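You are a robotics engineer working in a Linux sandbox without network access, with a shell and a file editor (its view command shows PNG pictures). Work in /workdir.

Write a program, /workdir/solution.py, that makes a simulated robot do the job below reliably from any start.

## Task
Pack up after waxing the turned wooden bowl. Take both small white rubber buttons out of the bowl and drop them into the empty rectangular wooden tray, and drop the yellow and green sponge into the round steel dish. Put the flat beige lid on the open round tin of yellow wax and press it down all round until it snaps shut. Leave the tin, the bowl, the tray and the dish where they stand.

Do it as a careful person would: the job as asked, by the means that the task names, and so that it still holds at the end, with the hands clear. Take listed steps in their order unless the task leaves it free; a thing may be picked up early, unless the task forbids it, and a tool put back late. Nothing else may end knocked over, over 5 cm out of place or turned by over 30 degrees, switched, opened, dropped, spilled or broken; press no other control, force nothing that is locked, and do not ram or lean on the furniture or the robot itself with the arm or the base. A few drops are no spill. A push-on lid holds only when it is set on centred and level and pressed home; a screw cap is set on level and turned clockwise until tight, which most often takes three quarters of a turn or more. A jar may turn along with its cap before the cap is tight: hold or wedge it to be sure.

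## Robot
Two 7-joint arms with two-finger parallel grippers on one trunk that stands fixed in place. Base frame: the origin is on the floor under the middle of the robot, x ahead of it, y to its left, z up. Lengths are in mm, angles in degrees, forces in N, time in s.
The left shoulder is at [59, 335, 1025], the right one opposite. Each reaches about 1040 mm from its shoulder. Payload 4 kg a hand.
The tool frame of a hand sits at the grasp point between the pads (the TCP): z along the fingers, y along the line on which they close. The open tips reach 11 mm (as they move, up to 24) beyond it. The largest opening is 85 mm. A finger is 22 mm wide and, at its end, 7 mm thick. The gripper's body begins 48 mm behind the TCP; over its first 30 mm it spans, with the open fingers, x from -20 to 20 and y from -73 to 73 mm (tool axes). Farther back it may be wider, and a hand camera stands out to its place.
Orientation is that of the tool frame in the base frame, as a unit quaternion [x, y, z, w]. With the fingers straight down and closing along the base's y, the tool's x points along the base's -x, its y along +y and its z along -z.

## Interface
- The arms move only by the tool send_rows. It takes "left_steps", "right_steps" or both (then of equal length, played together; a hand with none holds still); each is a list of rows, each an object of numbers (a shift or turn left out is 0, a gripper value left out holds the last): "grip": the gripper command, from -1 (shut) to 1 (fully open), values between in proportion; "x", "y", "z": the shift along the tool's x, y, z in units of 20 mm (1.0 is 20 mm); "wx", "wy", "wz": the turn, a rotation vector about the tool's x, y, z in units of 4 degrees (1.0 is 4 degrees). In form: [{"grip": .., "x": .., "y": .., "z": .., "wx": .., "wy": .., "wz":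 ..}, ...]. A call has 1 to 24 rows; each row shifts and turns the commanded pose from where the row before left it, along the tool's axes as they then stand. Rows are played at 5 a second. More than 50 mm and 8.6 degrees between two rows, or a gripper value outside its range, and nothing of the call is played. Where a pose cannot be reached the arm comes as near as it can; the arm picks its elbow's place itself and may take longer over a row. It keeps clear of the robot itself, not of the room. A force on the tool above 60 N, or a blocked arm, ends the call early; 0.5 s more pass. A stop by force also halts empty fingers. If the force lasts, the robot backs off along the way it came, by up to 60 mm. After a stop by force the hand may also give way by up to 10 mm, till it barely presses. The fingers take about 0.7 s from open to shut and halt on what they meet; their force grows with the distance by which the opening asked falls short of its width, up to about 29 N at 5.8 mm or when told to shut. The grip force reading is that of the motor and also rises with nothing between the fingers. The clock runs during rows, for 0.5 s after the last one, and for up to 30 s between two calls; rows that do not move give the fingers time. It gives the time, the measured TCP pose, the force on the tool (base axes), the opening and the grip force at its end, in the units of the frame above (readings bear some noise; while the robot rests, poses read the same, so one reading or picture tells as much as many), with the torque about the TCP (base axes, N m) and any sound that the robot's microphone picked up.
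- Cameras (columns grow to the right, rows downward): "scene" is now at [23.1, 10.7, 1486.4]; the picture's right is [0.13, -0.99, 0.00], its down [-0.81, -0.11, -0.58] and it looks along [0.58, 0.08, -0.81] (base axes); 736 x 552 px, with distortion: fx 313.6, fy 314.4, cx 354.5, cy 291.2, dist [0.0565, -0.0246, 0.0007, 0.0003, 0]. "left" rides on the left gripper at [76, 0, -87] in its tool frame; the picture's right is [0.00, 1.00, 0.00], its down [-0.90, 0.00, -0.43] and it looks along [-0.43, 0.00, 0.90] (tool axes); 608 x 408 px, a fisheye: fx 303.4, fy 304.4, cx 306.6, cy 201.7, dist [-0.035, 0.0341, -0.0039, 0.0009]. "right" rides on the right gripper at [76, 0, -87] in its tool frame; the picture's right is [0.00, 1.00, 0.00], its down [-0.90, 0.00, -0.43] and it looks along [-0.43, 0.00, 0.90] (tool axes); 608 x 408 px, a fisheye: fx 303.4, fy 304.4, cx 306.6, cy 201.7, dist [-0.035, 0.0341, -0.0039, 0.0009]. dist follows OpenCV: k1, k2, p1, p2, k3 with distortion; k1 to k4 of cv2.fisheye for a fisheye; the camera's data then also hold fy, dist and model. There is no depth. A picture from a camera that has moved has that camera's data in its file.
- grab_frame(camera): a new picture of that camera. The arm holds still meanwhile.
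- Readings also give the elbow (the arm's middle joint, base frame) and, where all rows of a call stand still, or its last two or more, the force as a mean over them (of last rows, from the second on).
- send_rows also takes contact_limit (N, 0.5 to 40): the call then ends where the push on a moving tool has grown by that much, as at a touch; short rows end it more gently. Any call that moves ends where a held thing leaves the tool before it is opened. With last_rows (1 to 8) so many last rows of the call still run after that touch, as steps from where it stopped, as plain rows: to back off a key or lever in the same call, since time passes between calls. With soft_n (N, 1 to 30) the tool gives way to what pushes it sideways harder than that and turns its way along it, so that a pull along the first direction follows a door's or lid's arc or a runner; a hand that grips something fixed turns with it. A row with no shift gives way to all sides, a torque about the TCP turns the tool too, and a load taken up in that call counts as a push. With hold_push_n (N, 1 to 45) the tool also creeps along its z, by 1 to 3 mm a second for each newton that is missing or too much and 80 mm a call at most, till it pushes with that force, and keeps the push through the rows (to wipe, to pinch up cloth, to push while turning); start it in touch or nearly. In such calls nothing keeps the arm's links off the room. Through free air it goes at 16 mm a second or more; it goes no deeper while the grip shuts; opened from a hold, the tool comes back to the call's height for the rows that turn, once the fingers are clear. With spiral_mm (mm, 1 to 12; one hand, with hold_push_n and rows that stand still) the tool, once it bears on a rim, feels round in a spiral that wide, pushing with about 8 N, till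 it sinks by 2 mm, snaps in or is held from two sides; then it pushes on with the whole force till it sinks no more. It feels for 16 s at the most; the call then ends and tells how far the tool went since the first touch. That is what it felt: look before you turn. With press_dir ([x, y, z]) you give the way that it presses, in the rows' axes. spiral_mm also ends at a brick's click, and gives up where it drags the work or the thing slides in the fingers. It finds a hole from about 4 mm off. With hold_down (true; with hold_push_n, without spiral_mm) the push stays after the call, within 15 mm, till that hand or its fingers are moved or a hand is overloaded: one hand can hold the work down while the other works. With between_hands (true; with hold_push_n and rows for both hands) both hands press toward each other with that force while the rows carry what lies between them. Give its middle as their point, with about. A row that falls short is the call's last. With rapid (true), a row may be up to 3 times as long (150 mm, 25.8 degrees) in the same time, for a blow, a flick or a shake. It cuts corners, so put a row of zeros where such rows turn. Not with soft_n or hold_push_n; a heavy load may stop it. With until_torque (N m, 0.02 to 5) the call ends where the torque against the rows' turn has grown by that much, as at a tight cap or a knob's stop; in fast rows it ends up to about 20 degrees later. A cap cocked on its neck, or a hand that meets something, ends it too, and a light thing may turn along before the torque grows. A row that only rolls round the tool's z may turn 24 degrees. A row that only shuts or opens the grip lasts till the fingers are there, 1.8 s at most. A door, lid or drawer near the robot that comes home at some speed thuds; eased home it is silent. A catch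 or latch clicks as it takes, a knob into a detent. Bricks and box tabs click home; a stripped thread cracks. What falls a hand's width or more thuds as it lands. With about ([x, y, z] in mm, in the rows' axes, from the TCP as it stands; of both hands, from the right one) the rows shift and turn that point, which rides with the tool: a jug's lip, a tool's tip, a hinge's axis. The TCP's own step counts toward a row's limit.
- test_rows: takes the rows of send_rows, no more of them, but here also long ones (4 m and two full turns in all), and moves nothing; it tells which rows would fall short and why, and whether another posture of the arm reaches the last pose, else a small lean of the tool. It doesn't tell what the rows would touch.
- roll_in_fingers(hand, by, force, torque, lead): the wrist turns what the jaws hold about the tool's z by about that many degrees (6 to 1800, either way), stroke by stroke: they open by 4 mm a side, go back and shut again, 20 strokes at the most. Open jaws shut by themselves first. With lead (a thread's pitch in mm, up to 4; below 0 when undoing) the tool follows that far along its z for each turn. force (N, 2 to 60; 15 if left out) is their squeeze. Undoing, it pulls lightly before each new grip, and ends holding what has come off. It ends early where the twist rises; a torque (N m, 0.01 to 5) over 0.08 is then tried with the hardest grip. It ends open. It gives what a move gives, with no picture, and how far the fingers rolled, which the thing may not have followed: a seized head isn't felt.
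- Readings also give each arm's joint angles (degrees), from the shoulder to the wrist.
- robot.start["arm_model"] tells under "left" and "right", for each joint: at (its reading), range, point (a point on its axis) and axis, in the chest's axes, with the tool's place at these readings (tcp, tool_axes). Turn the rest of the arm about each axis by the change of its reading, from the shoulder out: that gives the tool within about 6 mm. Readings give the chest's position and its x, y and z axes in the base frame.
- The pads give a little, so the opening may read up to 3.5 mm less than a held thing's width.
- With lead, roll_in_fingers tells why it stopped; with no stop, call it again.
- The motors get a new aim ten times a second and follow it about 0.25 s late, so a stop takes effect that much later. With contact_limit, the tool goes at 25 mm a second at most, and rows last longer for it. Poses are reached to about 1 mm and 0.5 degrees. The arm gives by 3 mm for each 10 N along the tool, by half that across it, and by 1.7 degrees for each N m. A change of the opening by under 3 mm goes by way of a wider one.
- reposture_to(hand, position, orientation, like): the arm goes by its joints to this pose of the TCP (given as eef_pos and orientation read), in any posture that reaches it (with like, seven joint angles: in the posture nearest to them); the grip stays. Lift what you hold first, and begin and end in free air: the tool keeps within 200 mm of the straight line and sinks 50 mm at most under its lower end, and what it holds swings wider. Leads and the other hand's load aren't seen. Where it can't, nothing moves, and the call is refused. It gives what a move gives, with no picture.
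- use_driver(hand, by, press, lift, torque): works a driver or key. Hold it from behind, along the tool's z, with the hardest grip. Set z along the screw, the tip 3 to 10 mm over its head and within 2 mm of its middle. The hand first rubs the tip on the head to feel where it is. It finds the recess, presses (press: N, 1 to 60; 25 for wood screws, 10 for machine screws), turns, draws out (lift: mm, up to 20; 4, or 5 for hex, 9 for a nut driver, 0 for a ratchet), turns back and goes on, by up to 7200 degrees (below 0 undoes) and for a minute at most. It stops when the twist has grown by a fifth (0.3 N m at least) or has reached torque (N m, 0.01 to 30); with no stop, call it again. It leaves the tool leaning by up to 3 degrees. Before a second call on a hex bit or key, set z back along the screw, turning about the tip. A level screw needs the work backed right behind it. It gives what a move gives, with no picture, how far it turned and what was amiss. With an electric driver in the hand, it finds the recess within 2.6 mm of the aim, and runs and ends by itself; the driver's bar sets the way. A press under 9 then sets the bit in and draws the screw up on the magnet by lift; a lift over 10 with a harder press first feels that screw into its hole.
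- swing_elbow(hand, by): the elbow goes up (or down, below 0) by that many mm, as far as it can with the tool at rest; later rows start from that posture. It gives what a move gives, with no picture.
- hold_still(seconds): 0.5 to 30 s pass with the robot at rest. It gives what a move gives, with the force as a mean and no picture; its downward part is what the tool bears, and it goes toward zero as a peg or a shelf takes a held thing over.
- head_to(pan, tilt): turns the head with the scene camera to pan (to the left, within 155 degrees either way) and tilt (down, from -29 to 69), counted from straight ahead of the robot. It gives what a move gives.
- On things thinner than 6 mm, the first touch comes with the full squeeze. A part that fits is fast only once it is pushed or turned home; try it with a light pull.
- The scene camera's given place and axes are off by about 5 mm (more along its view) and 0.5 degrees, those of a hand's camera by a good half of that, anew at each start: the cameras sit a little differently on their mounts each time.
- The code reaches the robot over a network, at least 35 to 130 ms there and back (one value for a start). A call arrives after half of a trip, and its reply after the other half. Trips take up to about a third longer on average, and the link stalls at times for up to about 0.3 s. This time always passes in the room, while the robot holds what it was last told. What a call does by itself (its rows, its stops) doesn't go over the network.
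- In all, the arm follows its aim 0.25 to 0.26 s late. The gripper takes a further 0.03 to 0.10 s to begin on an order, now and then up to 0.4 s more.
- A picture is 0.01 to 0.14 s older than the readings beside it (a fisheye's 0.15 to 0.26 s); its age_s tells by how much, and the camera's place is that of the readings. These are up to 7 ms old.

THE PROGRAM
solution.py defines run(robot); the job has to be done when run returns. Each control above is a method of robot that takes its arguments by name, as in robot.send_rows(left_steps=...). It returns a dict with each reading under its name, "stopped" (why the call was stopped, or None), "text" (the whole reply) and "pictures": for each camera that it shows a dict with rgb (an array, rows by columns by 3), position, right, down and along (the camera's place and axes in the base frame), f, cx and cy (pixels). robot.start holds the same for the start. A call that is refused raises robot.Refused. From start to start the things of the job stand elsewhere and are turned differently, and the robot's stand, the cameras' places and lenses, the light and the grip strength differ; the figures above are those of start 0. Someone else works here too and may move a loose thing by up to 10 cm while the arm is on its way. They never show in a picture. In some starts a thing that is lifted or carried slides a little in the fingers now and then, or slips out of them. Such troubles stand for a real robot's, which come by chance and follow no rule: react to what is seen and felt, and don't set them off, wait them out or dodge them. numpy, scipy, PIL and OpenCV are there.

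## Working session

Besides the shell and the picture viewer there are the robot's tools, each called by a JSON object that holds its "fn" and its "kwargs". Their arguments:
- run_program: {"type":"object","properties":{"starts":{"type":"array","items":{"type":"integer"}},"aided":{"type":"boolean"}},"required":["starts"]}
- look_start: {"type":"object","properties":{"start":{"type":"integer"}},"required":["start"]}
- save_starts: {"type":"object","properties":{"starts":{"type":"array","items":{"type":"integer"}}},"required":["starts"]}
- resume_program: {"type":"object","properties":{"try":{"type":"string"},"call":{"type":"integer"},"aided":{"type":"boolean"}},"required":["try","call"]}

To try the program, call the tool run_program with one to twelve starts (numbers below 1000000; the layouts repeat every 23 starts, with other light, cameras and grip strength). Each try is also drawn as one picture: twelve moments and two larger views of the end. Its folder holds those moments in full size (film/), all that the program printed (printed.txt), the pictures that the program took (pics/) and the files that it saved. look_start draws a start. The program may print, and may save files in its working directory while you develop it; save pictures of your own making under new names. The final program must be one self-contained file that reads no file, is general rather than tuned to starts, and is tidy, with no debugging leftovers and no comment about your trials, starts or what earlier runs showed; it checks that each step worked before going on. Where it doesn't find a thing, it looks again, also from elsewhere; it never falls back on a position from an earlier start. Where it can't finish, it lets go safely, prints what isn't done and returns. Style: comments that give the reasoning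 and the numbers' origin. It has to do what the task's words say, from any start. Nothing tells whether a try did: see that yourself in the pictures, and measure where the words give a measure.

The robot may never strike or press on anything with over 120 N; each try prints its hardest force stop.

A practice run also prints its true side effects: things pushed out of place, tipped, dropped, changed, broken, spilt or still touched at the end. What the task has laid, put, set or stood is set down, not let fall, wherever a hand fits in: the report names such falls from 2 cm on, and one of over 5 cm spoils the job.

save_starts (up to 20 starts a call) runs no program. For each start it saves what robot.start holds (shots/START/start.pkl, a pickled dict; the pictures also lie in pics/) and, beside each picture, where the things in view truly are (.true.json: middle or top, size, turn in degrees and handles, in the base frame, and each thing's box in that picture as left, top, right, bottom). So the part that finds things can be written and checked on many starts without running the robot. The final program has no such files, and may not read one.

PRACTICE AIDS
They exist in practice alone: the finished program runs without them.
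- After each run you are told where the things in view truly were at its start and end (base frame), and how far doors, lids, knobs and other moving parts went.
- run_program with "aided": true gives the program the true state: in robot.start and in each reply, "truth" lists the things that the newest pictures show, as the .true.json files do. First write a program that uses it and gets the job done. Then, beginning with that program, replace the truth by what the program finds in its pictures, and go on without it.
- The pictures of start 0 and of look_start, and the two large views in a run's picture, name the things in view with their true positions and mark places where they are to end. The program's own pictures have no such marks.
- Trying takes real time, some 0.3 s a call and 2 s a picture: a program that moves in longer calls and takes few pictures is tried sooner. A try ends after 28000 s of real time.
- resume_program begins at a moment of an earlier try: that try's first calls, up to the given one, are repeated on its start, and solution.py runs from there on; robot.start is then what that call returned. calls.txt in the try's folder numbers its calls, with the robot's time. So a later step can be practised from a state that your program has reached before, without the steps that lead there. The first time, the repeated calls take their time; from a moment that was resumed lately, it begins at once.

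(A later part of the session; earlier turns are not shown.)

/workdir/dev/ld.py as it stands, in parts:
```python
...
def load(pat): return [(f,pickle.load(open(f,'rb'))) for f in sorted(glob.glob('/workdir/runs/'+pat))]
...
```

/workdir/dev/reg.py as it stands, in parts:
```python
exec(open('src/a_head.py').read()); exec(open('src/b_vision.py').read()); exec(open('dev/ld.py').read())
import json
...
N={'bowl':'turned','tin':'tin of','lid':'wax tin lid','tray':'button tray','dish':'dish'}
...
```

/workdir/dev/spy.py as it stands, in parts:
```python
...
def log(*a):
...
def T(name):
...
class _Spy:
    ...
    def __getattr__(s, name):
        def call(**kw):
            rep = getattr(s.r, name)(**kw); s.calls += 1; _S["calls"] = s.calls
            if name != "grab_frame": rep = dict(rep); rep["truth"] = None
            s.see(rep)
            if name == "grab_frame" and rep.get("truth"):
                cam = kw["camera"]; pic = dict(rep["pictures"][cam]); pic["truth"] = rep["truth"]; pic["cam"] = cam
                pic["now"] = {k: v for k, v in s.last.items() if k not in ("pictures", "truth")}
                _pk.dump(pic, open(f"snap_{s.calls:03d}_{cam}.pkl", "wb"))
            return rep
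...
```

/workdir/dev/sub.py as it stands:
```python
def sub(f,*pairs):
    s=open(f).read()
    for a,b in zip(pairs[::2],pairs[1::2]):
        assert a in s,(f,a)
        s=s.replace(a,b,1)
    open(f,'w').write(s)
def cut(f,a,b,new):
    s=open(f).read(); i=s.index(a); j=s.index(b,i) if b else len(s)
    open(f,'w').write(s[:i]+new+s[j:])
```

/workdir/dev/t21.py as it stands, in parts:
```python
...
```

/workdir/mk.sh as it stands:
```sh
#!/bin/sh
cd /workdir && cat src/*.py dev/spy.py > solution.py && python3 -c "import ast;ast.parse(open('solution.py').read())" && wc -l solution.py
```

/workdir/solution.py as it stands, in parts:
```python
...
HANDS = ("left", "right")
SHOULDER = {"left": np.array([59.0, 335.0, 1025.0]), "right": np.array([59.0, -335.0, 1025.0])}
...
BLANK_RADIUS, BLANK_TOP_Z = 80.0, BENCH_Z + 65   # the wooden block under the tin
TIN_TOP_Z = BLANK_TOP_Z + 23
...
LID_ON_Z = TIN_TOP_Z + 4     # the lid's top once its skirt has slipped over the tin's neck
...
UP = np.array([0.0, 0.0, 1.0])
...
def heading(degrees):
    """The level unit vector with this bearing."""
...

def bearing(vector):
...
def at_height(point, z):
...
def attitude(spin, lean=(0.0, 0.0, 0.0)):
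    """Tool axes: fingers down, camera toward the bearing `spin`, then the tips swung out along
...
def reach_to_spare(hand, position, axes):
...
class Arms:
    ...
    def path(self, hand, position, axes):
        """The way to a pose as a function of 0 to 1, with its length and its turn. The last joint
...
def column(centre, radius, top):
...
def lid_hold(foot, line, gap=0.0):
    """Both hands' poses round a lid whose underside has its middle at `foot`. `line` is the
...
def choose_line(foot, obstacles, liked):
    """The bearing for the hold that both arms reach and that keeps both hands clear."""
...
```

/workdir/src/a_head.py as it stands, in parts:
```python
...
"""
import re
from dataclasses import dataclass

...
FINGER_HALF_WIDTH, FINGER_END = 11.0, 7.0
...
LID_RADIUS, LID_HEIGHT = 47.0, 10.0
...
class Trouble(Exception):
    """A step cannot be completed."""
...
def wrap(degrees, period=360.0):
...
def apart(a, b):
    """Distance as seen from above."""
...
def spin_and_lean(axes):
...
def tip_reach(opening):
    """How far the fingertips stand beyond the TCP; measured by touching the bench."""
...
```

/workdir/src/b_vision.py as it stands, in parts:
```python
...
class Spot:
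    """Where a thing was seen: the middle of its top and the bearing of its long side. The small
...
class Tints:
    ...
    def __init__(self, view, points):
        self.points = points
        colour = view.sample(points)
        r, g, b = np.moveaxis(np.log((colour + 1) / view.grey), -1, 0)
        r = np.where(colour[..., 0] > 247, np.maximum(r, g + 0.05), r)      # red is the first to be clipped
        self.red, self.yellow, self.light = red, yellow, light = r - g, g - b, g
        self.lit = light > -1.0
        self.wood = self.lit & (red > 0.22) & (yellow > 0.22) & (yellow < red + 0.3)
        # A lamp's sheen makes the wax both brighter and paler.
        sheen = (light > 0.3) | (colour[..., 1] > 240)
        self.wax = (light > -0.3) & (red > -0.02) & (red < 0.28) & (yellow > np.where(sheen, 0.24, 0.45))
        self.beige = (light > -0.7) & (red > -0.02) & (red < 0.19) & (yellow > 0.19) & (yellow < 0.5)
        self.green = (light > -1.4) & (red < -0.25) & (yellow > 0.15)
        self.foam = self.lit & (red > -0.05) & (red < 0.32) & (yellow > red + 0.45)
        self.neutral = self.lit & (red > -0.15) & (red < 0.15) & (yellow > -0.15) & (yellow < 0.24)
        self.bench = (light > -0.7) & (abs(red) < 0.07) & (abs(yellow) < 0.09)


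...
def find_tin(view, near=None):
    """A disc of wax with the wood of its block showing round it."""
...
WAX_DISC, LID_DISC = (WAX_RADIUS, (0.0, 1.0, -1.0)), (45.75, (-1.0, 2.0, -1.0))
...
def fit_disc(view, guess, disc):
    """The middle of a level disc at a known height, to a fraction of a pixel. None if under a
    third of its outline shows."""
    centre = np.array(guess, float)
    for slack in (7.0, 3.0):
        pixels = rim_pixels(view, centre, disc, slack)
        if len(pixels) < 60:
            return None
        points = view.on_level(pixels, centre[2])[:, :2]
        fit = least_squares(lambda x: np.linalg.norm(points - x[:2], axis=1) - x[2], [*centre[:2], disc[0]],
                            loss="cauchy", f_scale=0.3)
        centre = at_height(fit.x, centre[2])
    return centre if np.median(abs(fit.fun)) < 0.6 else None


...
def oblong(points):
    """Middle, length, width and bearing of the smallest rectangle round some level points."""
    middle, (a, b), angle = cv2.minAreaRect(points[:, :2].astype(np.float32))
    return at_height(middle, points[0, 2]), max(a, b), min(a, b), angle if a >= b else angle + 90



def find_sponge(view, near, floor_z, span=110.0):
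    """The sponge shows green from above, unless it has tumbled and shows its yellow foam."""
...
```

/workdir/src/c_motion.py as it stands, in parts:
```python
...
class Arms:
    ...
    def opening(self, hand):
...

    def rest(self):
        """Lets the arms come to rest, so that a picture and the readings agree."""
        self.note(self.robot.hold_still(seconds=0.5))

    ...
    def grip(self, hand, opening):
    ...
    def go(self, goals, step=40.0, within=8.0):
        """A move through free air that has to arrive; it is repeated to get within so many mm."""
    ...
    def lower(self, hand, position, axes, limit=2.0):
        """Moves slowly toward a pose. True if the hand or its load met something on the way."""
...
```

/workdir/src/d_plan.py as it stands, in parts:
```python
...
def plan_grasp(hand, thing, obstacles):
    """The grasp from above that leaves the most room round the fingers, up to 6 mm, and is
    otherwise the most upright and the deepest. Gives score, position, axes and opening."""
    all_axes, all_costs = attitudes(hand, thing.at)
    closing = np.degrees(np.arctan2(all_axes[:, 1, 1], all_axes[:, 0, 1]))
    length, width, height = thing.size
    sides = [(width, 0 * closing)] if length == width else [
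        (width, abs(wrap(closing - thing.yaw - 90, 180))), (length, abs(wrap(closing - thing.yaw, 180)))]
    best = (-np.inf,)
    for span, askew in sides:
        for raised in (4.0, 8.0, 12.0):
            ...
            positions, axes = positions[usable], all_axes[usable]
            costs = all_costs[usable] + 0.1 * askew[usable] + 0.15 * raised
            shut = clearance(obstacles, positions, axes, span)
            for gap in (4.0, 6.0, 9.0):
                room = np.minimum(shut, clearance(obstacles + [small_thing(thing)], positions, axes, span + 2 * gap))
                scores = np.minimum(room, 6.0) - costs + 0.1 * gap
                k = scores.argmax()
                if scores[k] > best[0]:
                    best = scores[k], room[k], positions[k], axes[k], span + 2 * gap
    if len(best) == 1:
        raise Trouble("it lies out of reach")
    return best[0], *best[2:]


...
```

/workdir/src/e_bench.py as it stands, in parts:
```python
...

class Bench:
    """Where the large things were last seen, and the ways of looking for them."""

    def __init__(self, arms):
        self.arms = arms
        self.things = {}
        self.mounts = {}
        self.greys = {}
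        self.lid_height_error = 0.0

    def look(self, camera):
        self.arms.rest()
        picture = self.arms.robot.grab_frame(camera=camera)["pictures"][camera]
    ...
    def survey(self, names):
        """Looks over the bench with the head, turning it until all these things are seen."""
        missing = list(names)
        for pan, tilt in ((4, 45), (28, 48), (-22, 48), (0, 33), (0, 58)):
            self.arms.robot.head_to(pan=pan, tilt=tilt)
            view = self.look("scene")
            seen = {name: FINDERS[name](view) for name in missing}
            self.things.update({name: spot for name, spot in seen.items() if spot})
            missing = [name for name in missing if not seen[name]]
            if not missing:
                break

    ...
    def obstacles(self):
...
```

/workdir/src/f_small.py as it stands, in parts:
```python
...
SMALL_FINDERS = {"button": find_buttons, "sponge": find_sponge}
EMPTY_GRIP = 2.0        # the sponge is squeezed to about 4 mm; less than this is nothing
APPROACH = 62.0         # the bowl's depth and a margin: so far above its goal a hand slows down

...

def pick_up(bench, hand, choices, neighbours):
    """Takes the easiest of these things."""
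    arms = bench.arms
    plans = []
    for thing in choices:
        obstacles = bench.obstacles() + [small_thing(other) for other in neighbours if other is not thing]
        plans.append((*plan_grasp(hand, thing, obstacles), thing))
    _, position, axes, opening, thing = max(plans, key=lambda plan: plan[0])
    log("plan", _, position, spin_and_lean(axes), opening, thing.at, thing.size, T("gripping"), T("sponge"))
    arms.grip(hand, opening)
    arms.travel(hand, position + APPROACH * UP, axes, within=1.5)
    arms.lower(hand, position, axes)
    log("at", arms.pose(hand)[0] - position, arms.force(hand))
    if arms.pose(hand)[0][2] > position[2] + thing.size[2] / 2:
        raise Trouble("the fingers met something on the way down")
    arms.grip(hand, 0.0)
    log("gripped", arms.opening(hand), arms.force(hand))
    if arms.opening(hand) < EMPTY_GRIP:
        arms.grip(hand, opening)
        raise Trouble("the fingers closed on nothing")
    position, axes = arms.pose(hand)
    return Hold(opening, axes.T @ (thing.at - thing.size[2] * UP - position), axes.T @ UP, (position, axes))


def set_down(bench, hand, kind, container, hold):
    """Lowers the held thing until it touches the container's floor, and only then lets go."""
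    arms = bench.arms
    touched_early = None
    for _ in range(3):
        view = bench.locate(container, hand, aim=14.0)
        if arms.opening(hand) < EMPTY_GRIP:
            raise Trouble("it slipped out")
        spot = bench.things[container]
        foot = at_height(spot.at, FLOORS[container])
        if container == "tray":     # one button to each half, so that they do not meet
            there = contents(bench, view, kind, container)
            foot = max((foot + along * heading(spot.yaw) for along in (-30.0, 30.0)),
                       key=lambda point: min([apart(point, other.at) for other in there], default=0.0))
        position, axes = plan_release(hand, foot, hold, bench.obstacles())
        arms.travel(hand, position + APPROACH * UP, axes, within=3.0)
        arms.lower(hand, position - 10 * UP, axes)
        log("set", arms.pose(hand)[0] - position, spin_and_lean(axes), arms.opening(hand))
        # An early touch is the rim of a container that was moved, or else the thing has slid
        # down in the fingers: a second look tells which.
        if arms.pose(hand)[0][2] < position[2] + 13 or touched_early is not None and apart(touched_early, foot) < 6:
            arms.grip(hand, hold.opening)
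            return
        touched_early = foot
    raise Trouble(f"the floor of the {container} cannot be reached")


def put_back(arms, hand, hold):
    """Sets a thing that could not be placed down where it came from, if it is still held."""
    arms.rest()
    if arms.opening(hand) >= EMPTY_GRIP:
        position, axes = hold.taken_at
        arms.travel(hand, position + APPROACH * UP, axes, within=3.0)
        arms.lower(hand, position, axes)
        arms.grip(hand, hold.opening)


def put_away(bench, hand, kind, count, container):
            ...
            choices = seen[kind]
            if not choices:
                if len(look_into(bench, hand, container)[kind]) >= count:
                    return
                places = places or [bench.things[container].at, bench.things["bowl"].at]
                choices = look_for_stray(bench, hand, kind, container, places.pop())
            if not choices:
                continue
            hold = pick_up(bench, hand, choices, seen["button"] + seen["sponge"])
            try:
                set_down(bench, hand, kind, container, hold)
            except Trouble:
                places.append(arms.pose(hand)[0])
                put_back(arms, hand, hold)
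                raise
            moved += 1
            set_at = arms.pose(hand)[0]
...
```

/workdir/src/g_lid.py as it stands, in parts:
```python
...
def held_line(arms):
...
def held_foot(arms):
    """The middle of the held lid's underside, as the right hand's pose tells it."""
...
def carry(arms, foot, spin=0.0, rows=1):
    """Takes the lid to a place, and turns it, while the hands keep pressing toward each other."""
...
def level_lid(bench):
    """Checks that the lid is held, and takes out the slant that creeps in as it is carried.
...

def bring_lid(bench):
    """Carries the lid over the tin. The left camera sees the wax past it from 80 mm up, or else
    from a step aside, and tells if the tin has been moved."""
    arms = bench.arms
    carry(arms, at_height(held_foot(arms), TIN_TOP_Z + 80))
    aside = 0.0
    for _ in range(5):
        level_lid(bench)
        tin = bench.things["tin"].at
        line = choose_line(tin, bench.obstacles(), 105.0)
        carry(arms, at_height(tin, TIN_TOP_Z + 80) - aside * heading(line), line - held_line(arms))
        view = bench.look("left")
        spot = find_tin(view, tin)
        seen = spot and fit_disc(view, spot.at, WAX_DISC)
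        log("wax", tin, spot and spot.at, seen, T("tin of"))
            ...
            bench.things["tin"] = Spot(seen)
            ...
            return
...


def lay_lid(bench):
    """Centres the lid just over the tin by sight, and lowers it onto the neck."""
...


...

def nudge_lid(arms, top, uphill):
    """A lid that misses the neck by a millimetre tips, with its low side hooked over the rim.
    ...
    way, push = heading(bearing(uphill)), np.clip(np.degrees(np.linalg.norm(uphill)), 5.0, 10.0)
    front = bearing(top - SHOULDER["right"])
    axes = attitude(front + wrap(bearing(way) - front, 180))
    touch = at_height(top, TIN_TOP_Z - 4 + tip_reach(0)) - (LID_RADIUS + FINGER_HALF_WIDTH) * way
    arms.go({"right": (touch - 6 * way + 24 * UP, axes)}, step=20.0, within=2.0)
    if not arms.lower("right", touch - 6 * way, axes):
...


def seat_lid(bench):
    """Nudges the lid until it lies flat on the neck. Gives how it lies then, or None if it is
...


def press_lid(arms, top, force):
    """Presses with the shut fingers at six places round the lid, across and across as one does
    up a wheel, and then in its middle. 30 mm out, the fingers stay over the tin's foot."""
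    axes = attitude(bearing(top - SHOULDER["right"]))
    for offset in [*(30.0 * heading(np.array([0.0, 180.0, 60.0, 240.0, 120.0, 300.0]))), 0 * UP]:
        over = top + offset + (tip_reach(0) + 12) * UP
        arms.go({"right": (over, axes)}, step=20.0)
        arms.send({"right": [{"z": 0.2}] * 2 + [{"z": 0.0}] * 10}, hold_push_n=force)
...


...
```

```bash
cd /workdir; cat > dev/t23.py <<'E'
import sys,json,glob; sys.path.insert(0,'/workdir')
import builtins; P=builtins.print
from solution import *
for s in range(40):
    L=[]
    for f in glob.glob(f'shots/{s}/pics/*.true.json'):
        d=json.load(open(f)); L+=d if isinstance(d,list) else d.get('things')
    g=lambda n:[np.array(t.get('centre') or t.get('middle'),float) for t in L if n in t['name']]
    tin=g('tin of')[0]; lid=(g('wax tin lid') or [np.array([580,-340.,855])])[0]
    obs=[column(tin,80,BLANK_TOP_Z)]
    t=at_height(tin,TIN_TOP_Z); line=choose_line(t,obs,105.)
    h=lid_hold(t+80*UP,line); fr=bearing(tin-SHOULDER['right']); ax=attitude(fr)
    l2=choose_line(at_height(lid,850),obs,125.); h2=lid_hold(at_height(lid,TIN_TOP_Z+80),l2)
    P(s,tin[:2],g('wax tin lid') and lid[:2],'line',line,[round(float(reach_to_spare(k,*h[k]))) for k in HANDS],'lid',l2,[round(float(reach_to_spare(k,*h2[k]))) for k in HANDS],'press',round(float(reach_to_spare('right',at_height(tin,LID_ON_Z+36)+30*heading(fr),ax))),'nudge',round(float(reach_to_spare('right',at_height(tin,LID_ON_Z+40)+64*heading(fr),ax))))
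E
python3 dev/t23.py; grep -E "held|wax|NOTE|press|inspect" runs/025_start10/log.txt | cut -c1-220
```

```text
0 [ 584. -123.] [] line 105.0 [174, 67] lid 125.0 [98, 75] press 64 nudge 32
1 [ 663. -154.] [] line 105.0 [96, 6] lid 125.0 [98, 75] press 5 nudge -28
2 [ 645. -148.] [ 580. -340.] line 105.0 [113, 21] lid 125.0 [98, 75] press 19 nudge -14
3 [ 609. -129.] [ 580. -340.] line 105.0 [151, 47] lid 125.0 [98, 75] press 45 nudge 12
4 [674. -77.] [ 630. -290.] line 105.0 [109, -21] lid 125.0 [101, 34] press -29 nudge -62
5 [628. -96.] [] line 105.0 [144, 23] lid 125.0 [98, 75] press 17 nudge -16
6 [ 650. -146.] [ 580. -340.] line 105.0 [110, 16] lid 125.0 [98, 75] press 14 nudge -19
7 [ 601. -139.] [ 530. -340.] line 105.0 [154, 56] lid 125.0 [126, 118] press 55 nudge 22
8 [ 654. -157.] [] line 105.0 [103, 15] lid 125.0 [98, 75] press 14 nudge -19
9 [ 596. -142.] [ 530. -340.] line 105.0 [157, 61] lid 125.0 [126, 118] press 60 nudge 27
10 [675. -82.] [ 630. -290.] line 105.0 [107, -21] lid 125.0 [101, 34] press -28 nudge -61
11 [ 611. -138.] [ 580. -340.] line 105.0 [146, 48] lid 125.0 [98, 75] press 46 nudge 13
12 [ 634. -201.] [] line 105.0 [102, 39] lid 125.0 [98, 75] press 42 nudge 9
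13 [ 555. -150.] [ 530. -340.] line 105.0 [187, 97] lid 130.0 [124, 115] press 98 nudge 65
14 [ 702. -111.] [] line 85.0 [-11, -21] lid 125.0 [98, 75] press -42 nudge -75
15 [ 643. -189.] [] line 105.0 [100, 29] lid 125.0 [98, 75] press 31 nudge -2
16 [ 644. -158.] [] line 105.0 [111, 23] lid 125.0 [98, 75] press 23 nudge -10
17 [ 684. -179.] [] line 105.0 [69, -8] lid 125.0 [98, 75] press -8 nudge -41
18 [ 645. -151.] [] line 105.0 [112, 21] lid 125.0 [98, 75] press 20 nudge -13
19 [ 603. -205.] [] line 105.0 [125, 66] lid 135.0 [96, 70] press 71 nudge 38
20 [ 617. -145.] [] line 105.0 [138, 44] lid 125.0 [98, 75] press 43 nudge 10
21 [ 555. -100.] [ 530. -290.] line 105.0 [205, 84] lid 130.0 [162, 117] press 80 nudge 48
22 [ 622. -135.] [ 580. -340.] line 105.0 [137, 38] lid 125.0 [98, 75] press 36 nudge 3
23 [ 584. -123.] [ 530. -290.] line 105.0 [174, 67] lid 125.0 [163, 120] press 64 nudge 32
24 [ 663. -154.] [ 630. -340.] line 105.0 [96, 6] lid 125.0 [68, 32] press 5 nudge -28
25 [ 645. -148.] [ 580. -340.] line 105.0 [113, 21] lid 125.0 [98, 75] press 19 nudge -14
26 [ 609. -129.] [ 580. -340.] line 105.0 [151, 47] lid 125.0 [98, 75] press 45 nudge 12
27 [674. -77.] [] line 105.0 [109, -21] lid 125.0 [98, 75] press -29 nudge -62
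28 [628. -96.] [] line 105.0 [144, 23] lid 125.0 [98, 75] press 17 nudge -16
29 [ 650. -146.] [ 580. -340.] line 105.0 [110, 16] lid 125.0 [98, 75] press 14 nudge -19
30 [ 601. -139.] [ 530. -340.] line 105.0 [154, 56] lid 125.0 [126, 118] press 55 nudge 22
31 [ 654. -157.] [ 580. -340.] line 105.0 [103, 15] lid 125.0 [98, 75] press 14 nudge -19
32 [ 596. -142.] [ 530. -340.] line 105.0 [157, 61] lid 125.0 [126, 118] press 60 nudge 27
33 [675. -82.] [] line 105.0 [107, -21] lid 125.0 [98, 75] press -28 nudge -61
34 [ 611. -138.] [ 580. -340.] line 105.0 [146, 48] lid 125.0 [98, 75] press 46 nudge 13
35 [ 634. -201.] [] line 105.0 [102, 39] lid 125.0 [98, 75] press 42 nudge 9
36 [ 555. -150.] [ 530. -340.] line 105.0 [187, 97] lid 130.0 [124, 115] press 98 nudge 65
37 [ 702. -111.] [ 630. -290.] line 85.0 [-11, -21] lid 125.0 [101, 34] press -42 nudge -75
38 [ 643. -189.] [] line 105.0 [100, 29] lid 125.0 [98, 75] press 31 nudge -2
39 [ 644. -158.] [ 580. -340.] line 105.0 [111, 23] lid 125.0 [98, 75] press 23 nudge -10
[250#172]   held [ 629.5 -291.8  871.6] [ 3.  -4.2] sag 7.78 [([630, -291, 867], 5)] [ 36.  51. -14.  78.   2.   8. 102.] [ -7.  47. -15.  66.  12.  68. 117.]
[253#175]   held [ 629.9 -292.2  875.2] [-0.8  1.1] sag -2.05 [([630, -291, 870], 1)] [ 36.  50. -14.  78.   2.   8. 102.] [ -7.  48. -15.  66.  12.  68. 117.]
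[255#178]   held [ 629.9 -292.8  874.4] [0.1 0.2] sag -0.24 [([631, -292, 869], 0)] [ 36.  51. -14.  77.   2.   8. 102.] [ -7.  47. -15.  66.  12.  68. 117.]
[260#181]   held [ 628.7 -293.3 1029.6] [-0.7  1.2] sag -2.02 [([629, -292, 1024], 1)] [ 36.  40. -16.  66.   3.  29.  99.] [ -6.  43. -16.  46.  11.  92. 119.]
[263#184]   held [ 628.3 -293.3 1028.6] [0.1 0.2] sag -0.14 [([629, -292, 1023], 0)] [ 36.  40. -16.  67.   3.  29.  99.] [ -6.  43. -16.  46.  11.  92. 119.]
[270#187] MOVED wax tin lid [ 629. -292. 1023.] -> [ 674.  -84. 1025.] since 262.7 hands [265, 170]
[270#187] wax [673.9 -82.5 939. ] [675.9 -82.5 939. ] [675.8 -82.1 939. ] [([675, -82, 927], 0)]
[271#189]   held [ 673.   -84.8 1030.3] [ 1.2 -1.5] sag 2.59 [([674, -84, 1025], 3)] [ -8.  47. -50.  69.  -2.  46. 144.] [ 17.  60. -11.   9.  10. 111.  86.]
[273#192]   held [ 673.3  -84.7 1031.1] [ 0.7 -0.3] sag 0.75 [([674, -84, 1026], 1)] [ -8.  47. -50.  68.  -2.  46. 144.] [ 17.  60. -11.   9.  10. 111.  86.]
[277#195]   held [673.2 -84.5 955.8] [ 0.7 -0.5] sag 0.93 [([674, -83, 950], 1)] [ -9.  52. -50.  75.  -0.  36. 148.] [ 15.  55. -12.  34.  10.  91.  84.]
[279#198]   held [674.5 -82.  950.8] [ 0.3 -0.5] sag 0.88 [([675, -81, 945], 1)] [-10.  53. -50.  76.  -0.  36. 148.] [ 15.  55. -12.  34.  10.  91.  84.]
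[281#201]   held [673.7 -82.6 951.3] [ 0.6 -0.8] sag 1.39 [([675, -82, 946], 2)] [-10.  52. -50.  76.  -0.  36. 148.] [ 15.  55. -12.  35.  10.  91.  83.]
[299#211] inspect [671.9 -82.5 942. ] (([670.6, -80.4, 945.7]), ([ 3.8, -2.9])) [([673, -81, 927], 0), ([672, -81, 940], 5)]
[314#223] inspect [675.9 -82.5 942. ] (([673.9, -82.9, 943. ]), ([ 0.1, -0.2])) [([675, -83, 927], 0), ([675, -83, 937], 0)]
[321#225] NOTE 225 heard: snap
[321#225]   press [702.2 -83.8 940.6] [-0.8  0.4 18.9] {'heard', 'snap'}
[326#227] NOTE 227 right hand out of reach, approached as far as the arm can: row 3 (row 3: joint 4 at its end (1 is at the shoulder); short by 5.0 mm and 0.0 degrees)
[332#230]   press [647.1 -82.6 940.6] [-2.9 -1.1 18.9] {'heard', 'snap'}
[340#234]   press [689.6 -55.6 940.8] [-1.6 -0.2 18.2] {'heard', 'snap'}
[348#238]   press [ 658.2 -108.1  940.8] [-1.6 -1.2 17.4] {'heard', 'snap'}
[355#242]   press [659.7 -57.9 940.7] [-2.1 -0.9 16.6] {'heard', 'snap'}
[363#246]   press [ 688.2 -108.9  940.7] [-2.5 -0.7 18.7] {'heard', 'snap'}
[370#250]   press [673.8 -82.6 940.8] [-2.3  0.7 18.1] {'heard', 'snap'}
[378#258] inspect [673.9 -84.5 942. ] (([672.4, -84.9, 941.8]), ([-0. , -0.7])) [([674, -85, 927], 0), ([674, -85, 936], 0)]
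```

```bash
cd /workdir; grep -h MOVED runs/*/log.txt runs/*/printed.txt 2>/dev/null | grep -v "wax tin lid.*\(102\|100\|99\|98\|97\)[0-9]" | cut -c1-160 | awk '!s[$0]++' | head -70; ls runs | tr '\n' ' '
```

```text
[280#206] MOVED wax tin lid [ 658. -287. 1018.] -> [ 636. -204. 1018.] since 276.2 hands [145, 44]
[333#252] MOVED tin of beeswax polish [ 634. -197.  927.] -> [ 636. -201.  927.] since 317.1 hands [894, 76]
[317#212] MOVED tin of beeswax polish [ 554. -150.  927.] -> [ 557. -154.  927.] since 301.4 hands [827, 76]
[372#246] MOVED tin of beeswax polish [ 557. -154.  927.] -> [ 560. -151.  927.] since 316.8 hands [831, 78]
[372#246] MOVED wax tin lid [ 557. -154.  937.] -> [ 560. -151.  936.] since 316.8 hands [829, 71]
[211#138] MOVED steel parts dish [ 871. -207.  873.] -> [ 867. -188.  873.] since 198.0 hands [1021, 170]
[325#227] MOVED tin of beeswax polish [ 681. -178.  927.] -> [ 684. -181.  927.] since 310.9 hands [894, 73]
[382#261] MOVED tin of beeswax polish [ 684. -181.  927.] -> [ 676. -183.  927.] since 325.1 hands [898, 76]
[382#261] MOVED wax tin lid [ 684. -181.  937.] -> [ 676. -183.  936.] since 325.1 hands [896, 69]
MOVED pronged t-nut [1116.  142.  950.] [1135.0, 122.0, 950.0] 52.5
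MOVED pronged t-nut [1116.  192.  950.] [1135.0, 172.0, 950.0] 54.6
MOVED tin of beeswax polish [ 663. -154.  927.] [693.0, -152.0, 927.0] 32.6
[92] MOVED waxing sponge [750.  82. 870.] -> [759.  93. 870.] since 65.8 hands [233, 858]
[150] MOVED wax tin lid [626. -93. 942.] -> [627. -97. 943.] since 138.5 hands [57, 54]
[183] MOVED wax tin lid [625. -96. 943.] -> [625. -92. 944.] since 172.0 hands [63, 48]
[194] MOVED wax tin lid [625. -92. 944.] -> [626. -98. 944.] since 183.2 hands [55, 56]
[206] MOVED wax tin lid [626. -98. 944.] -> [630. -95. 944.] since 194.3 hands [63, 49]
[218] MOVED wax tin lid [630. -95. 944.] -> [623. -96. 944.] since 206.5 hands [60, 51]
[153] MOVED tin of beeswax polish [627. -95. 927.] -> [632. -90. 927.] since 125.1 hands [212, 84]
[222] MOVED tin of beeswax polish [631. -86. 936.] -> [628. -83. 936.] since 219.7 hands [68, 54]
[244] MOVED wax tin lid [629. -81. 947.] -> [625. -82. 946.] since 241.8 hands [61, 52]
[453] MOVED tin of beeswax polish [ 631. -104.  926.] -> [ 632. -110.  927.] since 443.2 hands [251, 76]
[453] MOVED wax tin lid [ 625. -105.  944.] -> [ 625. -110.  942.] since 443.2 hands [244, 60]
[348] MOVED tin of beeswax polish [ 583. -125.  927.] -> [ 538. -128.  927.] since 309.4 hands [788, 74]
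[348] MOVED wax tin lid [ 583. -125.  937.] -> [ 538. -128.  936.] since 309.4 hands [786, 67]
[329] MOVED tin of beeswax polish [ 600. -138.  927.] -> [ 561. -149.  927.] since 289.5 hands [829, 75]
[329] MOVED wax tin lid [ 600. -138.  937.] -> [ 561. -149.  936.] since 289.5 hands [827, 68]
[305] MOVED tin of beeswax polish [ 601. -140.  927.] -> [ 630. -127.  927.] since 302.7 hands [833, 49]
[305] MOVED wax tin lid [ 601. -140.  936.] -> [ 630. -127.  936.] since 302.7 hands [831, 43]
[341] MOVED tin of beeswax polish [ 583. -122.  927.] -> [ 587. -120.  927.] since 288.1 hands [809, 75]
[341] MOVED wax tin lid [ 583. -122.  937.] -> [ 587. -120.  936.] since 288.1 hands [806, 67]
[303] MOVED tin of beeswax polish [ 643. -148.  927.] -> [ 644. -152.  927.] since 288.2 hands [853, 74]
[418] MOVED tin of beeswax polish [ 595. -141.  927.] -> [ 592. -146.  927.] since 365.2 hands [830, 76]
[418] MOVED wax tin lid [ 595. -141.  937.] -> [ 592. -146.  936.] since 365.2 hands [828, 69]
003_start0 004_start0 005_start0 006_start0 007_start0 008_start0 008_start1 008_start3 008_start4 009_start1 009_start3 009_start8 010_start0 011_start0 011_start1 011_start3 012_start2 012_start5 012_start6 013_start1 013_start5 014_start5 015_start5 016_start5 017_start5 018_start5 019_start0 019_start2 019_start7 020_start7 021_start0 022_start0 022_start2 022_start9 023_start10 023_start11 023_start12 023_start13 023_start14 023_start15 023_start16 023_start17 024_start14 025_start10 025_start11 025_start12 025_start13 025_start15 025_start17 025_start18 025_start19 026_start17 027_start17 
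```

```bash
cd /workdir; cat > dev/p30.py <<'E'
import sys; sys.path.insert(0,'dev')
from sub import *
sub('src/b_vision.py',
'''        sheen = (light > 0.3) | (colour[..., 1] > 240)
        self.wax = (light > -0.3) & (red > -0.02) & (red < 0.28) & (yellow > np.where(sheen, 0.24, 0.45))
''','''        palest = np.where(colour[..., 1] > 240, 0.24, np.interp(light, [0.05, 0.3], [0.45, 0.24]))
        self.wax = (light > -0.35) & (red > -0.02) & (red < 0.28) & (yellow > palest)
''',
'''    return centre if np.median(abs(fit.fun)) < 0.6 else None
''','''    return centre if np.median(abs(fit.fun)) < 0.6 and abs(fit.x[2] - disc[0]) < 3.0 else None
''',
'''angle + 90



''','''angle + 90


''')
sub('src/c_motion.py',
'''    def rest(self):''','''    def is_holding(self, hand):
        """Empty fingers either meet or, at rest, read a grip force of 0.1 N; the sponge gives 3 N."""
        return self.opening(hand) > 2.0 and self.now[hand + "_grasp_force"] > 1.0

    def rest(self):''')
sub('src/d_plan.py',
'''Gives score, position, axes and opening."""''','''Gives the score, the position, the axes, the
    thing's width between the fingers, and their opening."""''',
'best = scores[k], room[k], positions[k], axes[k], span + 2 * gap','best = scores[k], positions[k], axes[k], span, span + 2 * gap',
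'    return best[0], *best[2:]\n','    return best\n')
sub('src/f_small.py',
'''EMPTY_GRIP = 2.0        # the sponge is squeezed to about 4 mm; less than this is nothing
''','''SQUEEZED_TO = {"button": 0.0, "sponge": 0.5}    # of its width; the full grip would crush the sponge flat
''',
'def pick_up(bench, hand, choices, neighbours):','def pick_up(bench, hand, kind, choices, neighbours):',
'_, position, axes, opening, thing = max(plans, key=lambda plan: plan[0])','position, axes, width, opening, thing = max(plans, key=lambda plan: plan[0])[1:]',
'log("plan", _, position','log("plan", position',
'arms.grip(hand, 0.0)','arms.grip(hand, SQUEEZED_TO[kind] * width)',
'log("gripped", arms.opening(hand),','log("gripped", arms.opening(hand), arms.now[hand + "_grasp_force"],',
'''    if arms.opening(hand) < EMPTY_GRIP:
        arms.grip''','''    if not arms.is_holding(hand):
        arms.grip''',
'        if arms.opening(hand) < EMPTY_GRIP:\n            raise','        if not arms.is_holding(hand):\n            raise',
'    if arms.opening(hand) >= EMPTY_GRIP:','    if arms.is_holding(hand):',
'pick_up(bench, hand, choices, seen','pick_up(bench, hand, kind, choices, seen',
'spin_and_lean(axes), arms.opening(hand))\n        # An','spin_and_lean(axes), arms.opening(hand), arms.now[hand + "_grasp_force"])\n        # An')
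cut('src/g_lid.py','def bring_lid(bench):','def lay_lid(bench):','''def hover(arms, point, line):
    """Carries the lid to 80 mm over the tin's height, or less where the arms are too short."""
    for height in (80.0, 65.0, 50.0, 35.0):
        foot = at_height(point, TIN_TOP_Z + height)
        if min(reach_to_spare(hand, *pose) for hand, pose in lid_hold(foot, line).items()) > -8:
            break
    carry(arms, foot, line - held_line(arms))


def bring_lid(bench):
    """Carries the lid over the tin. The left camera sees the wax past it, or else from a step
    aside, and tells if the tin has been moved."""
    arms = bench.arms
    hover(arms, held_foot(arms), held_line(arms))
    aside = 0.0
    for _ in range(5):
        level_lid(bench)
        tin = bench.things["tin"]
        line = choose_line(tin.at, bench.obstacles(), 105.0)
        hover(arms, tin.at - aside * heading(line), line)
        view = bench.look("left")
        seen = fit_disc(view, (find_tin(view, tin.at) or tin).at, WAX_DISC)
        log("wax", tin.at, find_tin(view, tin.at), seen, T("tin of"))
        if seen is not None and apart(seen, tin.at) < 3.5:      # the two arms disagree by up to 2 mm
            if aside:
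                hover(arms, tin.at, line)
            return
        if seen is not None:
            bench.things["tin"] = Spot(seen)
        aside = 90.0 if seen is None else 0.0
    raise Trouble("the tin is not under the lid")


''')
cut('src/g_lid.py','def nudge_lid(arms','def seat_lid(bench):','''def pointing(point, spin):
    """The right hand's pose with its shut fingertips at a point: upright, or leaning out as far as
    it must to have 25 mm of room above."""
    out = heading(bearing(point - SHOULDER["right"]))
    for lean in np.arange(0.0, 25.0, 2.0):
        axes = attitude(spin, lean * out)
        position = point - tip_reach(0) * axes[:, 2]
        if reach_to_spare("right", position + 25 * UP, axes) > 0:
            break
    return position, axes


def nudge_lid(arms, top, uphill):
    """A lid that misses the neck by a millimetre tips, with its low side hooked over the rim.
    Pushed from that side it drops on, and only then takes the tin along by a little. It tips
    further the more it is off: a millimetre of push for each degree is enough."""
    way, push = heading(bearing(uphill)), np.clip(np.degrees(np.linalg.norm(uphill)), 5.0, 10.0)
    front = bearing(top - SHOULDER["right"])
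    beside = at_height(top, TIN_TOP_Z - 4) - (LID_RADIUS + FINGER_HALF_WIDTH + 6) * way
    start, axes = pointing(beside, front + wrap(bearing(way) - front, 180))
    arms.go({"right": (start + 24 * UP, axes)}, step=20.0, within=2.0)
    if not arms.lower("right", start, axes):
        arms.go({"right": (start + (6 + push) * way, axes)}, step=2.0)
        arms.go({"right": (start + 2 * way, axes)}, step=4.0)
    arms.go({"right": (start + 2 * way + 24 * UP, axes)}, step=12.0)


''')
sub('src/g_lid.py','''    axes = attitude(bearing(top - SHOULDER["right"]))
    for offset in [*(30.0 * heading(np.array([0.0, 180.0, 60.0, 240.0, 120.0, 300.0]))), 0 * UP]:
        over = top + offset + (tip_reach(0) + 12) * UP
''','''    front = bearing(top - SHOULDER["right"])
    for offset in [*(28.0 * heading(np.array([0.0, 180.0, 60.0, 240.0, 120.0, 300.0]))), 0 * UP]:
        over, axes = pointing(top + offset + 12 * UP, front)
''','30 mm out, the fingers','28 mm out, the fingers')
E
python3 dev/p30.py && ./mk.sh && python3 dev/reg.py '025*/snap*.pkl' '022*/snap*.pkl' '01[1-9]*/snap*.pkl'; python3 dev/t21.py | grep workdir
```

```text
1356 solution.py
025_start10/snap_187_left.pkl dish 999 [0.22 0.13]
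025_start11/snap_182_left.pkl dish 999 [0.27 0.02]
025_start11/snap_195_left.pkl dish 999 [0.24 0.08]
025_start11/snap_208_left.pkl dish 999 [0.26 0.08]
025_start11/snap_271_left.pkl dish 999 [0.22 0.08]
025_start11/snap_355_left.pkl dish 999 [0.26 0.12]
025_start11/snap_371_left.pkl dish 999 [0.28 0.14]
025_start11/snap_443_left.pkl dish 999 [0.25 0.12]
025_start11/snap_459_left.pkl dish 999 [0.27 0.13]
025_start13/snap_005_scene.pkl tray 20 [0.6  0.44]
025_start15/snap_182_left.pkl dish 999 [0.15 0.15]
025_start18/snap_005_scene.pkl tray 22 [0.65 0.29]
025_start18/snap_177_left.pkl dish 999 [0.29 0.18]
022_start0/snap_005_scene.pkl tin 19 [0.96 0.01]
022_start0/snap_005_scene.pkl tray 27 [0.74 0.42]
022_start0/snap_005_scene.pkl dish 24 [0.68 0.53]
011_start0/snap_005_scene.pkl tin 19 [0.97 0.01]
011_start0/snap_005_scene.pkl tray 27 [0.74 0.41]
011_start0/snap_005_scene.pkl dish 24 [0.68 0.52]
012_start5/snap_005_scene.pkl tray 28 [0.53 0.3 ]
013_start5/snap_005_scene.pkl tray 28 [0.53 0.31]
019_start0/snap_005_scene.pkl tin 19 [0.96 0.01]
019_start0/snap_005_scene.pkl tray 27 [0.74 0.4 ]
019_start0/snap_005_scene.pkl dish 24 [0.64 0.53]
019_start7/snap_175_left.pkl dish 999 [0.18 0.17]
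('bowl', False) 124 err max 6.3 score min/med 0.59 0.85 second max 0.31
('dish', False) 45 err max 999.0 score min/med 0.15 0.71 second max 0.5
('dish', True) 23 err max 24.2 score min/med 0.64 0.76 second max 0.59
('lid', False) 19 err max 4.0 score min/med 0.89 0.94 second max 0.33
('lid', True) 6 err max 17.0 score min/med 0.93 0.93 second max 0.52
('tin', False) 204 err max 6.0 score min/med 0.82 0.95 second max 0.44
('tin', True) 23 err max 19.2 score min/med 0.84 0.91 second max 0.19
('tray', False) 84 err max 7.2 score min/med 0.76 0.87 second max 0.44
('tray', True) 23 err max 27.8 score min/med 0.53 0.63 second max 0.54
/workdir/runs/025_start11/snap_182_left.pkl [166.9 160.8 157.7] 0.94348234 0.58184856 [ 609. -134.  939.] [ 608.4 -134.1  939. ]
/workdir/runs/025_start11/snap_187_left.pkl [182.6 176.5 173.2] 0.9557255 0.76224947 [ 609. -134.  939.] [ 608.1 -134.6  939. ]
/workdir/runs/025_start11/snap_195_left.pkl [158.3 152.6 149.8] 0.9287167 0.5835189 [ 607. -134.  939.] [ 608.4 -134.1  939. ]
```

```bash
cd /workdir; cat > dev/p31.py <<'E'
import sys; sys.path.insert(0,'dev')
from sub import *
sub('src/e_bench.py',
'''        self.lid_height_error = 0.0

''','''        self.lid_height_error = 0.0
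        self.gazes = itertools.cycle(GAZES)

''',
'''        """Looks over the bench with the head, turning it until all these things are seen."""
        missing = list(names)
        for pan, tilt in ((4, 45), (28, 48), (-22, 48), (0, 33), (0, 58)):
''','''        """Looks over the bench with the head, turning it until all these things are seen. No two
        surveys begin with the same view, so a mistaken find is not repeated."""
        missing = list(names)
        for pan, tilt in itertools.islice(self.gazes, len(GAZES)):
''',
'''class Bench:''','''GAZES = ((4, 45), (28, 48), (-22, 48), (0, 33), (0, 58))    # the head's pan and tilt


class Bench:''')
sub('src/a_head.py','import re\n','import itertools\nimport re\n')
sub('dev/spy.py','if name == "grab_frame" and rep.get("truth"):','if name == "grab_frame":','pic["truth"] = rep["truth"]','pic["truth"] = rep.get("truth") or []')
E
python3 dev/p31.py; ./mk.sh; python3 -m pyflakes solution.py 2>&1 | head
```

```text
1362 solution.py
python3.13: No module named pyflakes
```

{"fn": "run_program", "kwargs": {"starts": [14,4], "aided": true}}

```text
start 14: the program ran to its end; ended at 359 s after 248 calls; force stops 0; side effects: none; picture: runs/028_start14/film.png
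truly, at the start (base frame, mm): tin of beeswax polish middle [702.0, -111.0, 927.0], turned -176.0 degrees; rubber gripping button middle [778.0, 180.0, 874.0], turned -90.0 degrees; button tray middle [584.0, 462.0, 863.0], turned 78.0 degrees; rubber gripping button middle [822.0, 180.0, 874.0], turned -90.0 degrees; waxing sponge middle [800.0, 132.0, 870.0]; steel parts dish middle [887.0, -175.0, 873.0], turned -2.0 degrees; drilled plywood strip middle [650.0, -550.0, 858.0], turned -90.0 degrees
truly, at the end (base frame, mm): tin of beeswax polish middle [702.0, -110.0, 927.0], turned -177.0 degrees; rubber gripping button middle [574.0, 431.0, 872.0], turned -7.0 degrees; button tray middle [584.0, 462.0, 863.0], turned 78.0 degrees; rubber gripping button middle [590.0, 471.0, 865.0], turned 6.0 degrees; waxing sponge middle [887.0, -173.0, 867.0]; steel parts dish middle [887.0, -175.0, 873.0], turned -2.0 degrees; drilled plywood strip middle [650.0, -550.0, 858.0], turned -90.0 degrees
truly, parts that move: tool drawer slides from 0 (shut) to 330 (open) mm: 0 at the start, 0 to 0 on the way, 0 at the end; third plywood jaw slides from 0 (shut) to 18 (open) mm: 0 at the start, 0 to 0 on the way, 0 at the end; fourth plywood jaw slides from 0 (shut) to 18 (open) mm: -0 at the start, -0 to -0 on the way, -0 at the end; press ram slides from 0 (shut) to 29 (open) mm: 0 at the start, 0 to 0 on the way, 0 at the end; second plywood jaw slides from 0 (shut) to 18 (open) mm: 0 at the start, 0 to 0 on the way, 0 at the end; first plywood jaw slides from 0 (shut) to 18 (open) mm: 0 at the start, 0 to 0 on the way, 0 at the end; fixings drawer slides from 0 (shut) to 330 (open) mm: 0 at the start, 0 to 0 on the way, 0 at the end; slotted anvil plate turns from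 0 (shut) to 270 (open) degrees: 0 at the start, 0 to 0 on the way, 0 at the end

start 4: the program ran to its end; ended at 347 s after 235 calls; force stops 0; side effects: none; picture: runs/028_start4/film.png
truly, at the start (base frame, mm): tin of beeswax polish middle [674.0, -77.0, 927.0], turned 9.0 degrees; rubber gripping button middle [778.0, 180.0, 874.0], turned -90.0 degrees; button tray middle [635.0, 584.0, 863.0], turned -107.0 degrees; rubber gripping button middle [822.0, 180.0, 874.0], turned -90.0 degrees; waxing sponge middle [800.0, 132.0, 870.0]; steel parts dish middle [858.0, -71.0, 873.0], turned 81.0 degrees; cherry bowl blank middle [680.0, -100.0, 882.0], turned -90.0 degrees; wax tin lid middle [630.0, -290.0, 855.0], turned -90.0 degrees
truly, at the end (base frame, mm): tin of beeswax polish middle [671.0, -75.0, 927.0], turned 9.0 degrees; rubber gripping button middle [624.0, 556.0, 872.0], turned 4.0 degrees; button tray middle [635.0, 584.0, 863.0], turned -107.0 degrees; rubber gripping button middle [638.0, 596.0, 864.0], turned 3.0 degrees; waxing sponge middle [856.0, -72.0, 867.0]; steel parts dish middle [858.0, -71.0, 873.0], turned 81.0 degrees; drilled plywood strip middle [650.0, -550.0, 858.0], turned -90.0 degrees
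truly, parts that move: tool drawer slides from 0 (shut) to 330 (open) mm: 0 at the start, 0 to 0 on the way, 0 at the end; third plywood jaw slides from 0 (shut) to 18 (open) mm: 0 at the start, 0 to 0 on the way, 0 at the end; fourth plywood jaw slides from 0 (shut) to 18 (open) mm: -0 at the start, -0 to -0 on the way, -0 at the end; second plywood jaw slides from 0 (shut) to 18 (open) mm: 0 at the start, 0 to 0 on the way, 0 at the end; first plywood jaw slides from 0 (shut) to 18 (open) mm: 0 at the start, 0 to 0 on the way, 0 at the end; fixings drawer slides from 0 (shut) to 330 (open) mm: 0 at the start, 0 to 0 on the way, 0 at the end; drill stop button slides from 0 (shut) to 3 (open) mm: -0 at the start, -0 to -0 on the way, -0 at the end; drill spindle turns from 0 (shut) to 360 (open) degrees: 0 at the start, 0 to 0 on the way, 0 at the end
```

```bash
cd /workdir; for s in 14 4; do grep -vE "held|mount" runs/028_start$s/log.txt | cut -c1-200; done
```

```text
[53#31] plan [776.  184.5 891.3] (-72.30915726231423, ([  7.6, -23.8,   0. ])) 37.0 [778.  178.1 891. ] (19, 19, 34.0) [([778, 180, 874], 0), ([822, 180, 874], 0)] [([800, 132, 870], None)]
[67#37] at [1.7 0.1 0.3] [0.4 0.4 0.8]
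[68#38] gripped 19.0 19.8 [-0.2 -0.7 -0.3]
[82#45] set [-0.9  0.2  0.3] (10.492859014521432, ([24.6,  4.6,  0. ])) 19.0 20.3
[92#55] there [(([573.2, 430.2, 889. ]), 34.0)] [([574, 431, 872], 0), ([822, 180, 874], 0)] [([800, 132, 870], None)]
[100#64] plan [816.8 178.3 896.5] (-91.62507908705005, ([16. , -0.5,  0. ])) 37.0 [821.1 178.2 891. ] (19, 19, 34.0) [([574, 431, 872], 0), ([822, 180, 874], 0)] [([800, 132, 870], None)]
[111#69] at [ 0.4 -0.  -0.8] [0.1 0.3 0.7]
[112#70] gripped 19.1 20.2 [-0.2  0.2 -0.8]
[126#77] set [-2.2  1.  -0.8] (16.1477442293016, ([-4.4, 15.4,  0. ])) 19.1 19.4
[135#87] there [(([573.5, 430.1, 889. ]), 34.0), (([590., 466., 874.]), 19.0)] [([574, 431, 872], 0), ([590, 471, 865], 96)] [([800, 132, 870], None)]
[172#115] plan [792.4 132.7 887.3] (2.2764189468317753, ([40. ,  1.6,  0. ])) 66.0 [800. 133. 883.] (54, 40, 26.0) [([574, 431, 872], 0), ([590, 471, 865], 96)] [([800, 132, 870], None)]
[181#120] at [-0.7 -0.  -0.4] [ 1.   0.4 -0.1]
[182#121] gripped 28.5 5.9 [-0.7 -1.   4.2]
[195#128] set [ 0.4 -0.7  6.6] (11.01652089802059, ([39.3,  7.6,  0. ])) 28.3 4.5
[204#138] there [(([ 886.4, -172.8,  880. ]), 26.0)] [([574, 431, 872], 0), ([590, 471, 865], 96)] [([887, -173, 867], None)]
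[210#142] tin [ 701.7 -110.4  939. ] [ 701.7 -110.4  939. ] [([702, -111, 927], 0)]
[231#154] line 125.0 lid [ 630. -290.  850.] [ 629.7 -289.6  860. ] [([630, -290, 855], 0)]
[234#156] left touch [ 0.1  0.5 -2. ]
[236#157] right touch [-0.1 -0.1 -0.6]
[240#162] bias -1.22 [0.4 0.8 0. ]
[262#181] wax [ 701.7 -110.4  939. ] None [ 701.4 -112.3  939. ] [([702, -111, 927], 0)]
[286#199] inspect [ 699.7 -110.4  942. ] (([ 697.9, -109.6,  945.5]), ([ 5.7, -0.6])) [([700, -111, 927], 0), ([699, -111, 940], 6)]
[299#210] inspect [ 703.7 -110.4  942. ] (([ 702.8, -110.5,  942.5]), ([-0.2,  0.5])) [([703, -111, 927], 0), ([703, -111, 937], 0)]
[303#212] NOTE 212 heard: snap
[303#212]   press [ 729.9 -111.8  941.9] [-5.7 -1.8 18.8] {'heard', 'snap'}
[310#217]   press [ 674.  -111.1  941. ] [-3.3 -1.1 17. ] {'heard', 'snap'}
[317#221]   press [716.6 -86.8 942.2] [-3.4 -2.3 17.4] {'heard', 'snap'}
[325#226]   press [ 691.7 -135.1  941.1] [ 0.1  0.8 17.1] {'heard', 'snap'}
[332#230]   press [687.8 -85.9 941.3] [-3.6 -1.5 17.8] {'heard', 'snap'}
[338#234]   press [ 717.6 -134.3  941.6] [-3.8 -1.8 17.6] {'heard', 'snap'}
[346#238]   press [ 702.8 -110.4  941.7] [-4.1 -1.6 17.8] {'heard', 'snap'}
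[354#246] inspect [ 699.7 -108.4  942. ] (([ 700.8, -108.8,  941.2]), ([-0.1,  0.1])) [([702, -110, 927], 0), ([702, -110, 936], 0)]
[51#31] plan [775.5 186.  891.3] (-72.19985541097476, ([  7.6, -23.8,   0. ])) 37.0 [777.6 179.6 891. ] (19, 19, 34.0) [([778, 180, 874], 0), ([822, 180, 874], 0)] [([800, 132, 870], None)]
[65#37] at [-1.1  1.  -0.1] [-0.1  0.2  1. ]
[66#38] gripped 18.6 29.9 [-0.8 -0.1  0. ]
[80#45] set [-0.2 -0.2  0. ] (21.291172309779476, ([23.3,  9.1,  0. ])) 18.6 29.4
[90#55] there [(([623.8, 556.2, 889. ]), 34.0)] [([624, 556, 872], 0), ([822, 180, 874], 0)] [([800, 132, 870], None)]
[99#64] plan [816.3 180.  896.5] (-91.50888370590565, ([16. , -0.4,  0. ])) 37.0 [820.6 179.9 891. ] (19, 19, 34.0) [([624, 556, 872], 0), ([822, 180, 874], 0)] [([800, 132, 870], None)]
[112#70] at [-0.2  0.5 -0.3] [-0.9 -0.1 -0.5]
[113#71] gripped 19.3 29.7 [-0.2  0.9  0. ]
[127#78] set [ 0.1  0.5 -0.4] (25.40797440996186, ([-6.9, 14.5,  0. ])) 19.3 29.4
[137#88] there [(([623.5, 556.2, 889. ]), 34.0), (([636.5, 593.5, 874. ]), 19.0)] [([624, 556, 872], 0), ([638, 596, 864], 83)] [([800, 132, 870], None)]
[174#116] plan [794.1 131.2 890.8] (2.105169861795396, ([45. ,  1.7,  0. ])) 66.0 [802.5 131.5 883. ] (54, 40, 26.0) [([624, 556, 872], 0), ([638, 596, 864], 83)] [([800, 132, 870], None)]
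[183#121] at [ 0.5 -0.5  0.2] [-0.3  1.3  0.7]
[184#122] gripped 28.5 4.9 [ 0.4 -0.4  3.8]
[197#129] set [0.2 0.7 5. ] (18.219552170314934, ([42.7, 14.1,  0. ])) 28.5 3.4
[206#139] there [(([857. , -73.1, 880. ]), 26.0)] [([624, 556, 872], 0), ([638, 596, 864], 83)] [([856, -72, 867], None)]
[212#143] tin [674.9 -77.6 939. ] [674.8 -77.7 939. ] [([674, -77, 927], 0)]
[232#155] line 125.0 lid [ 630. -290.  850.] [ 631.  -290.8  860. ] [([630, -290, 855], 0)]
[235#157] left touch [-0.1  0.2 -1.6]
[237#158] right touch [-0.5  0.3 -0.7]
[239#161] bias -1.72 [-0.7  0.4  0. ]
[261#177] wax [674.8 -77.7 939. ] None [673.2 -76.3 939. ] [([674, -77, 927], 0)]
[287#198] inspect [674.8 -77.7 942. ] (([673. , -77.1, 942.4]), ([-0.4, -0. ])) [([672, -77, 927], 0), ([672, -77, 937], 0)]
[291#200] NOTE 200 heard: snap
[291#200]   press [701.  -78.2 941.7] [-3.6 -1.3 17.4] {'snap', 'heard'}
[299#205]   press [644.6 -76.8 940.7] [-0.9 -0.5 17.4] {'snap', 'heard'}
[306#209]   press [687.1 -53.8 941.6] [-5.  -2.1 17.5] {'snap', 'heard'}
[313#213]   press [ 658.6 -102.5  940.6] [-2.7 -1.9 18.5] {'snap', 'heard'}
[320#217]   press [658.9 -51.9 940.8] [-2.9 -1.8 18.9] {'snap', 'heard'}
[327#221]   press [ 687.8 -101.3  941.3] [-3.  -2.3 18.9] {'snap', 'heard'}
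[334#225]   press [672.7 -78.2 941.1] [-3.  -1.6 16.9] {'snap', 'heard'}
[341#233] inspect [674.8 -73.7 942. ] (([672.2, -75.1, 941.4]), ([-0.4, -0. ])) [([671, -75, 927], 0), ([671, -75, 936], 0)]
```

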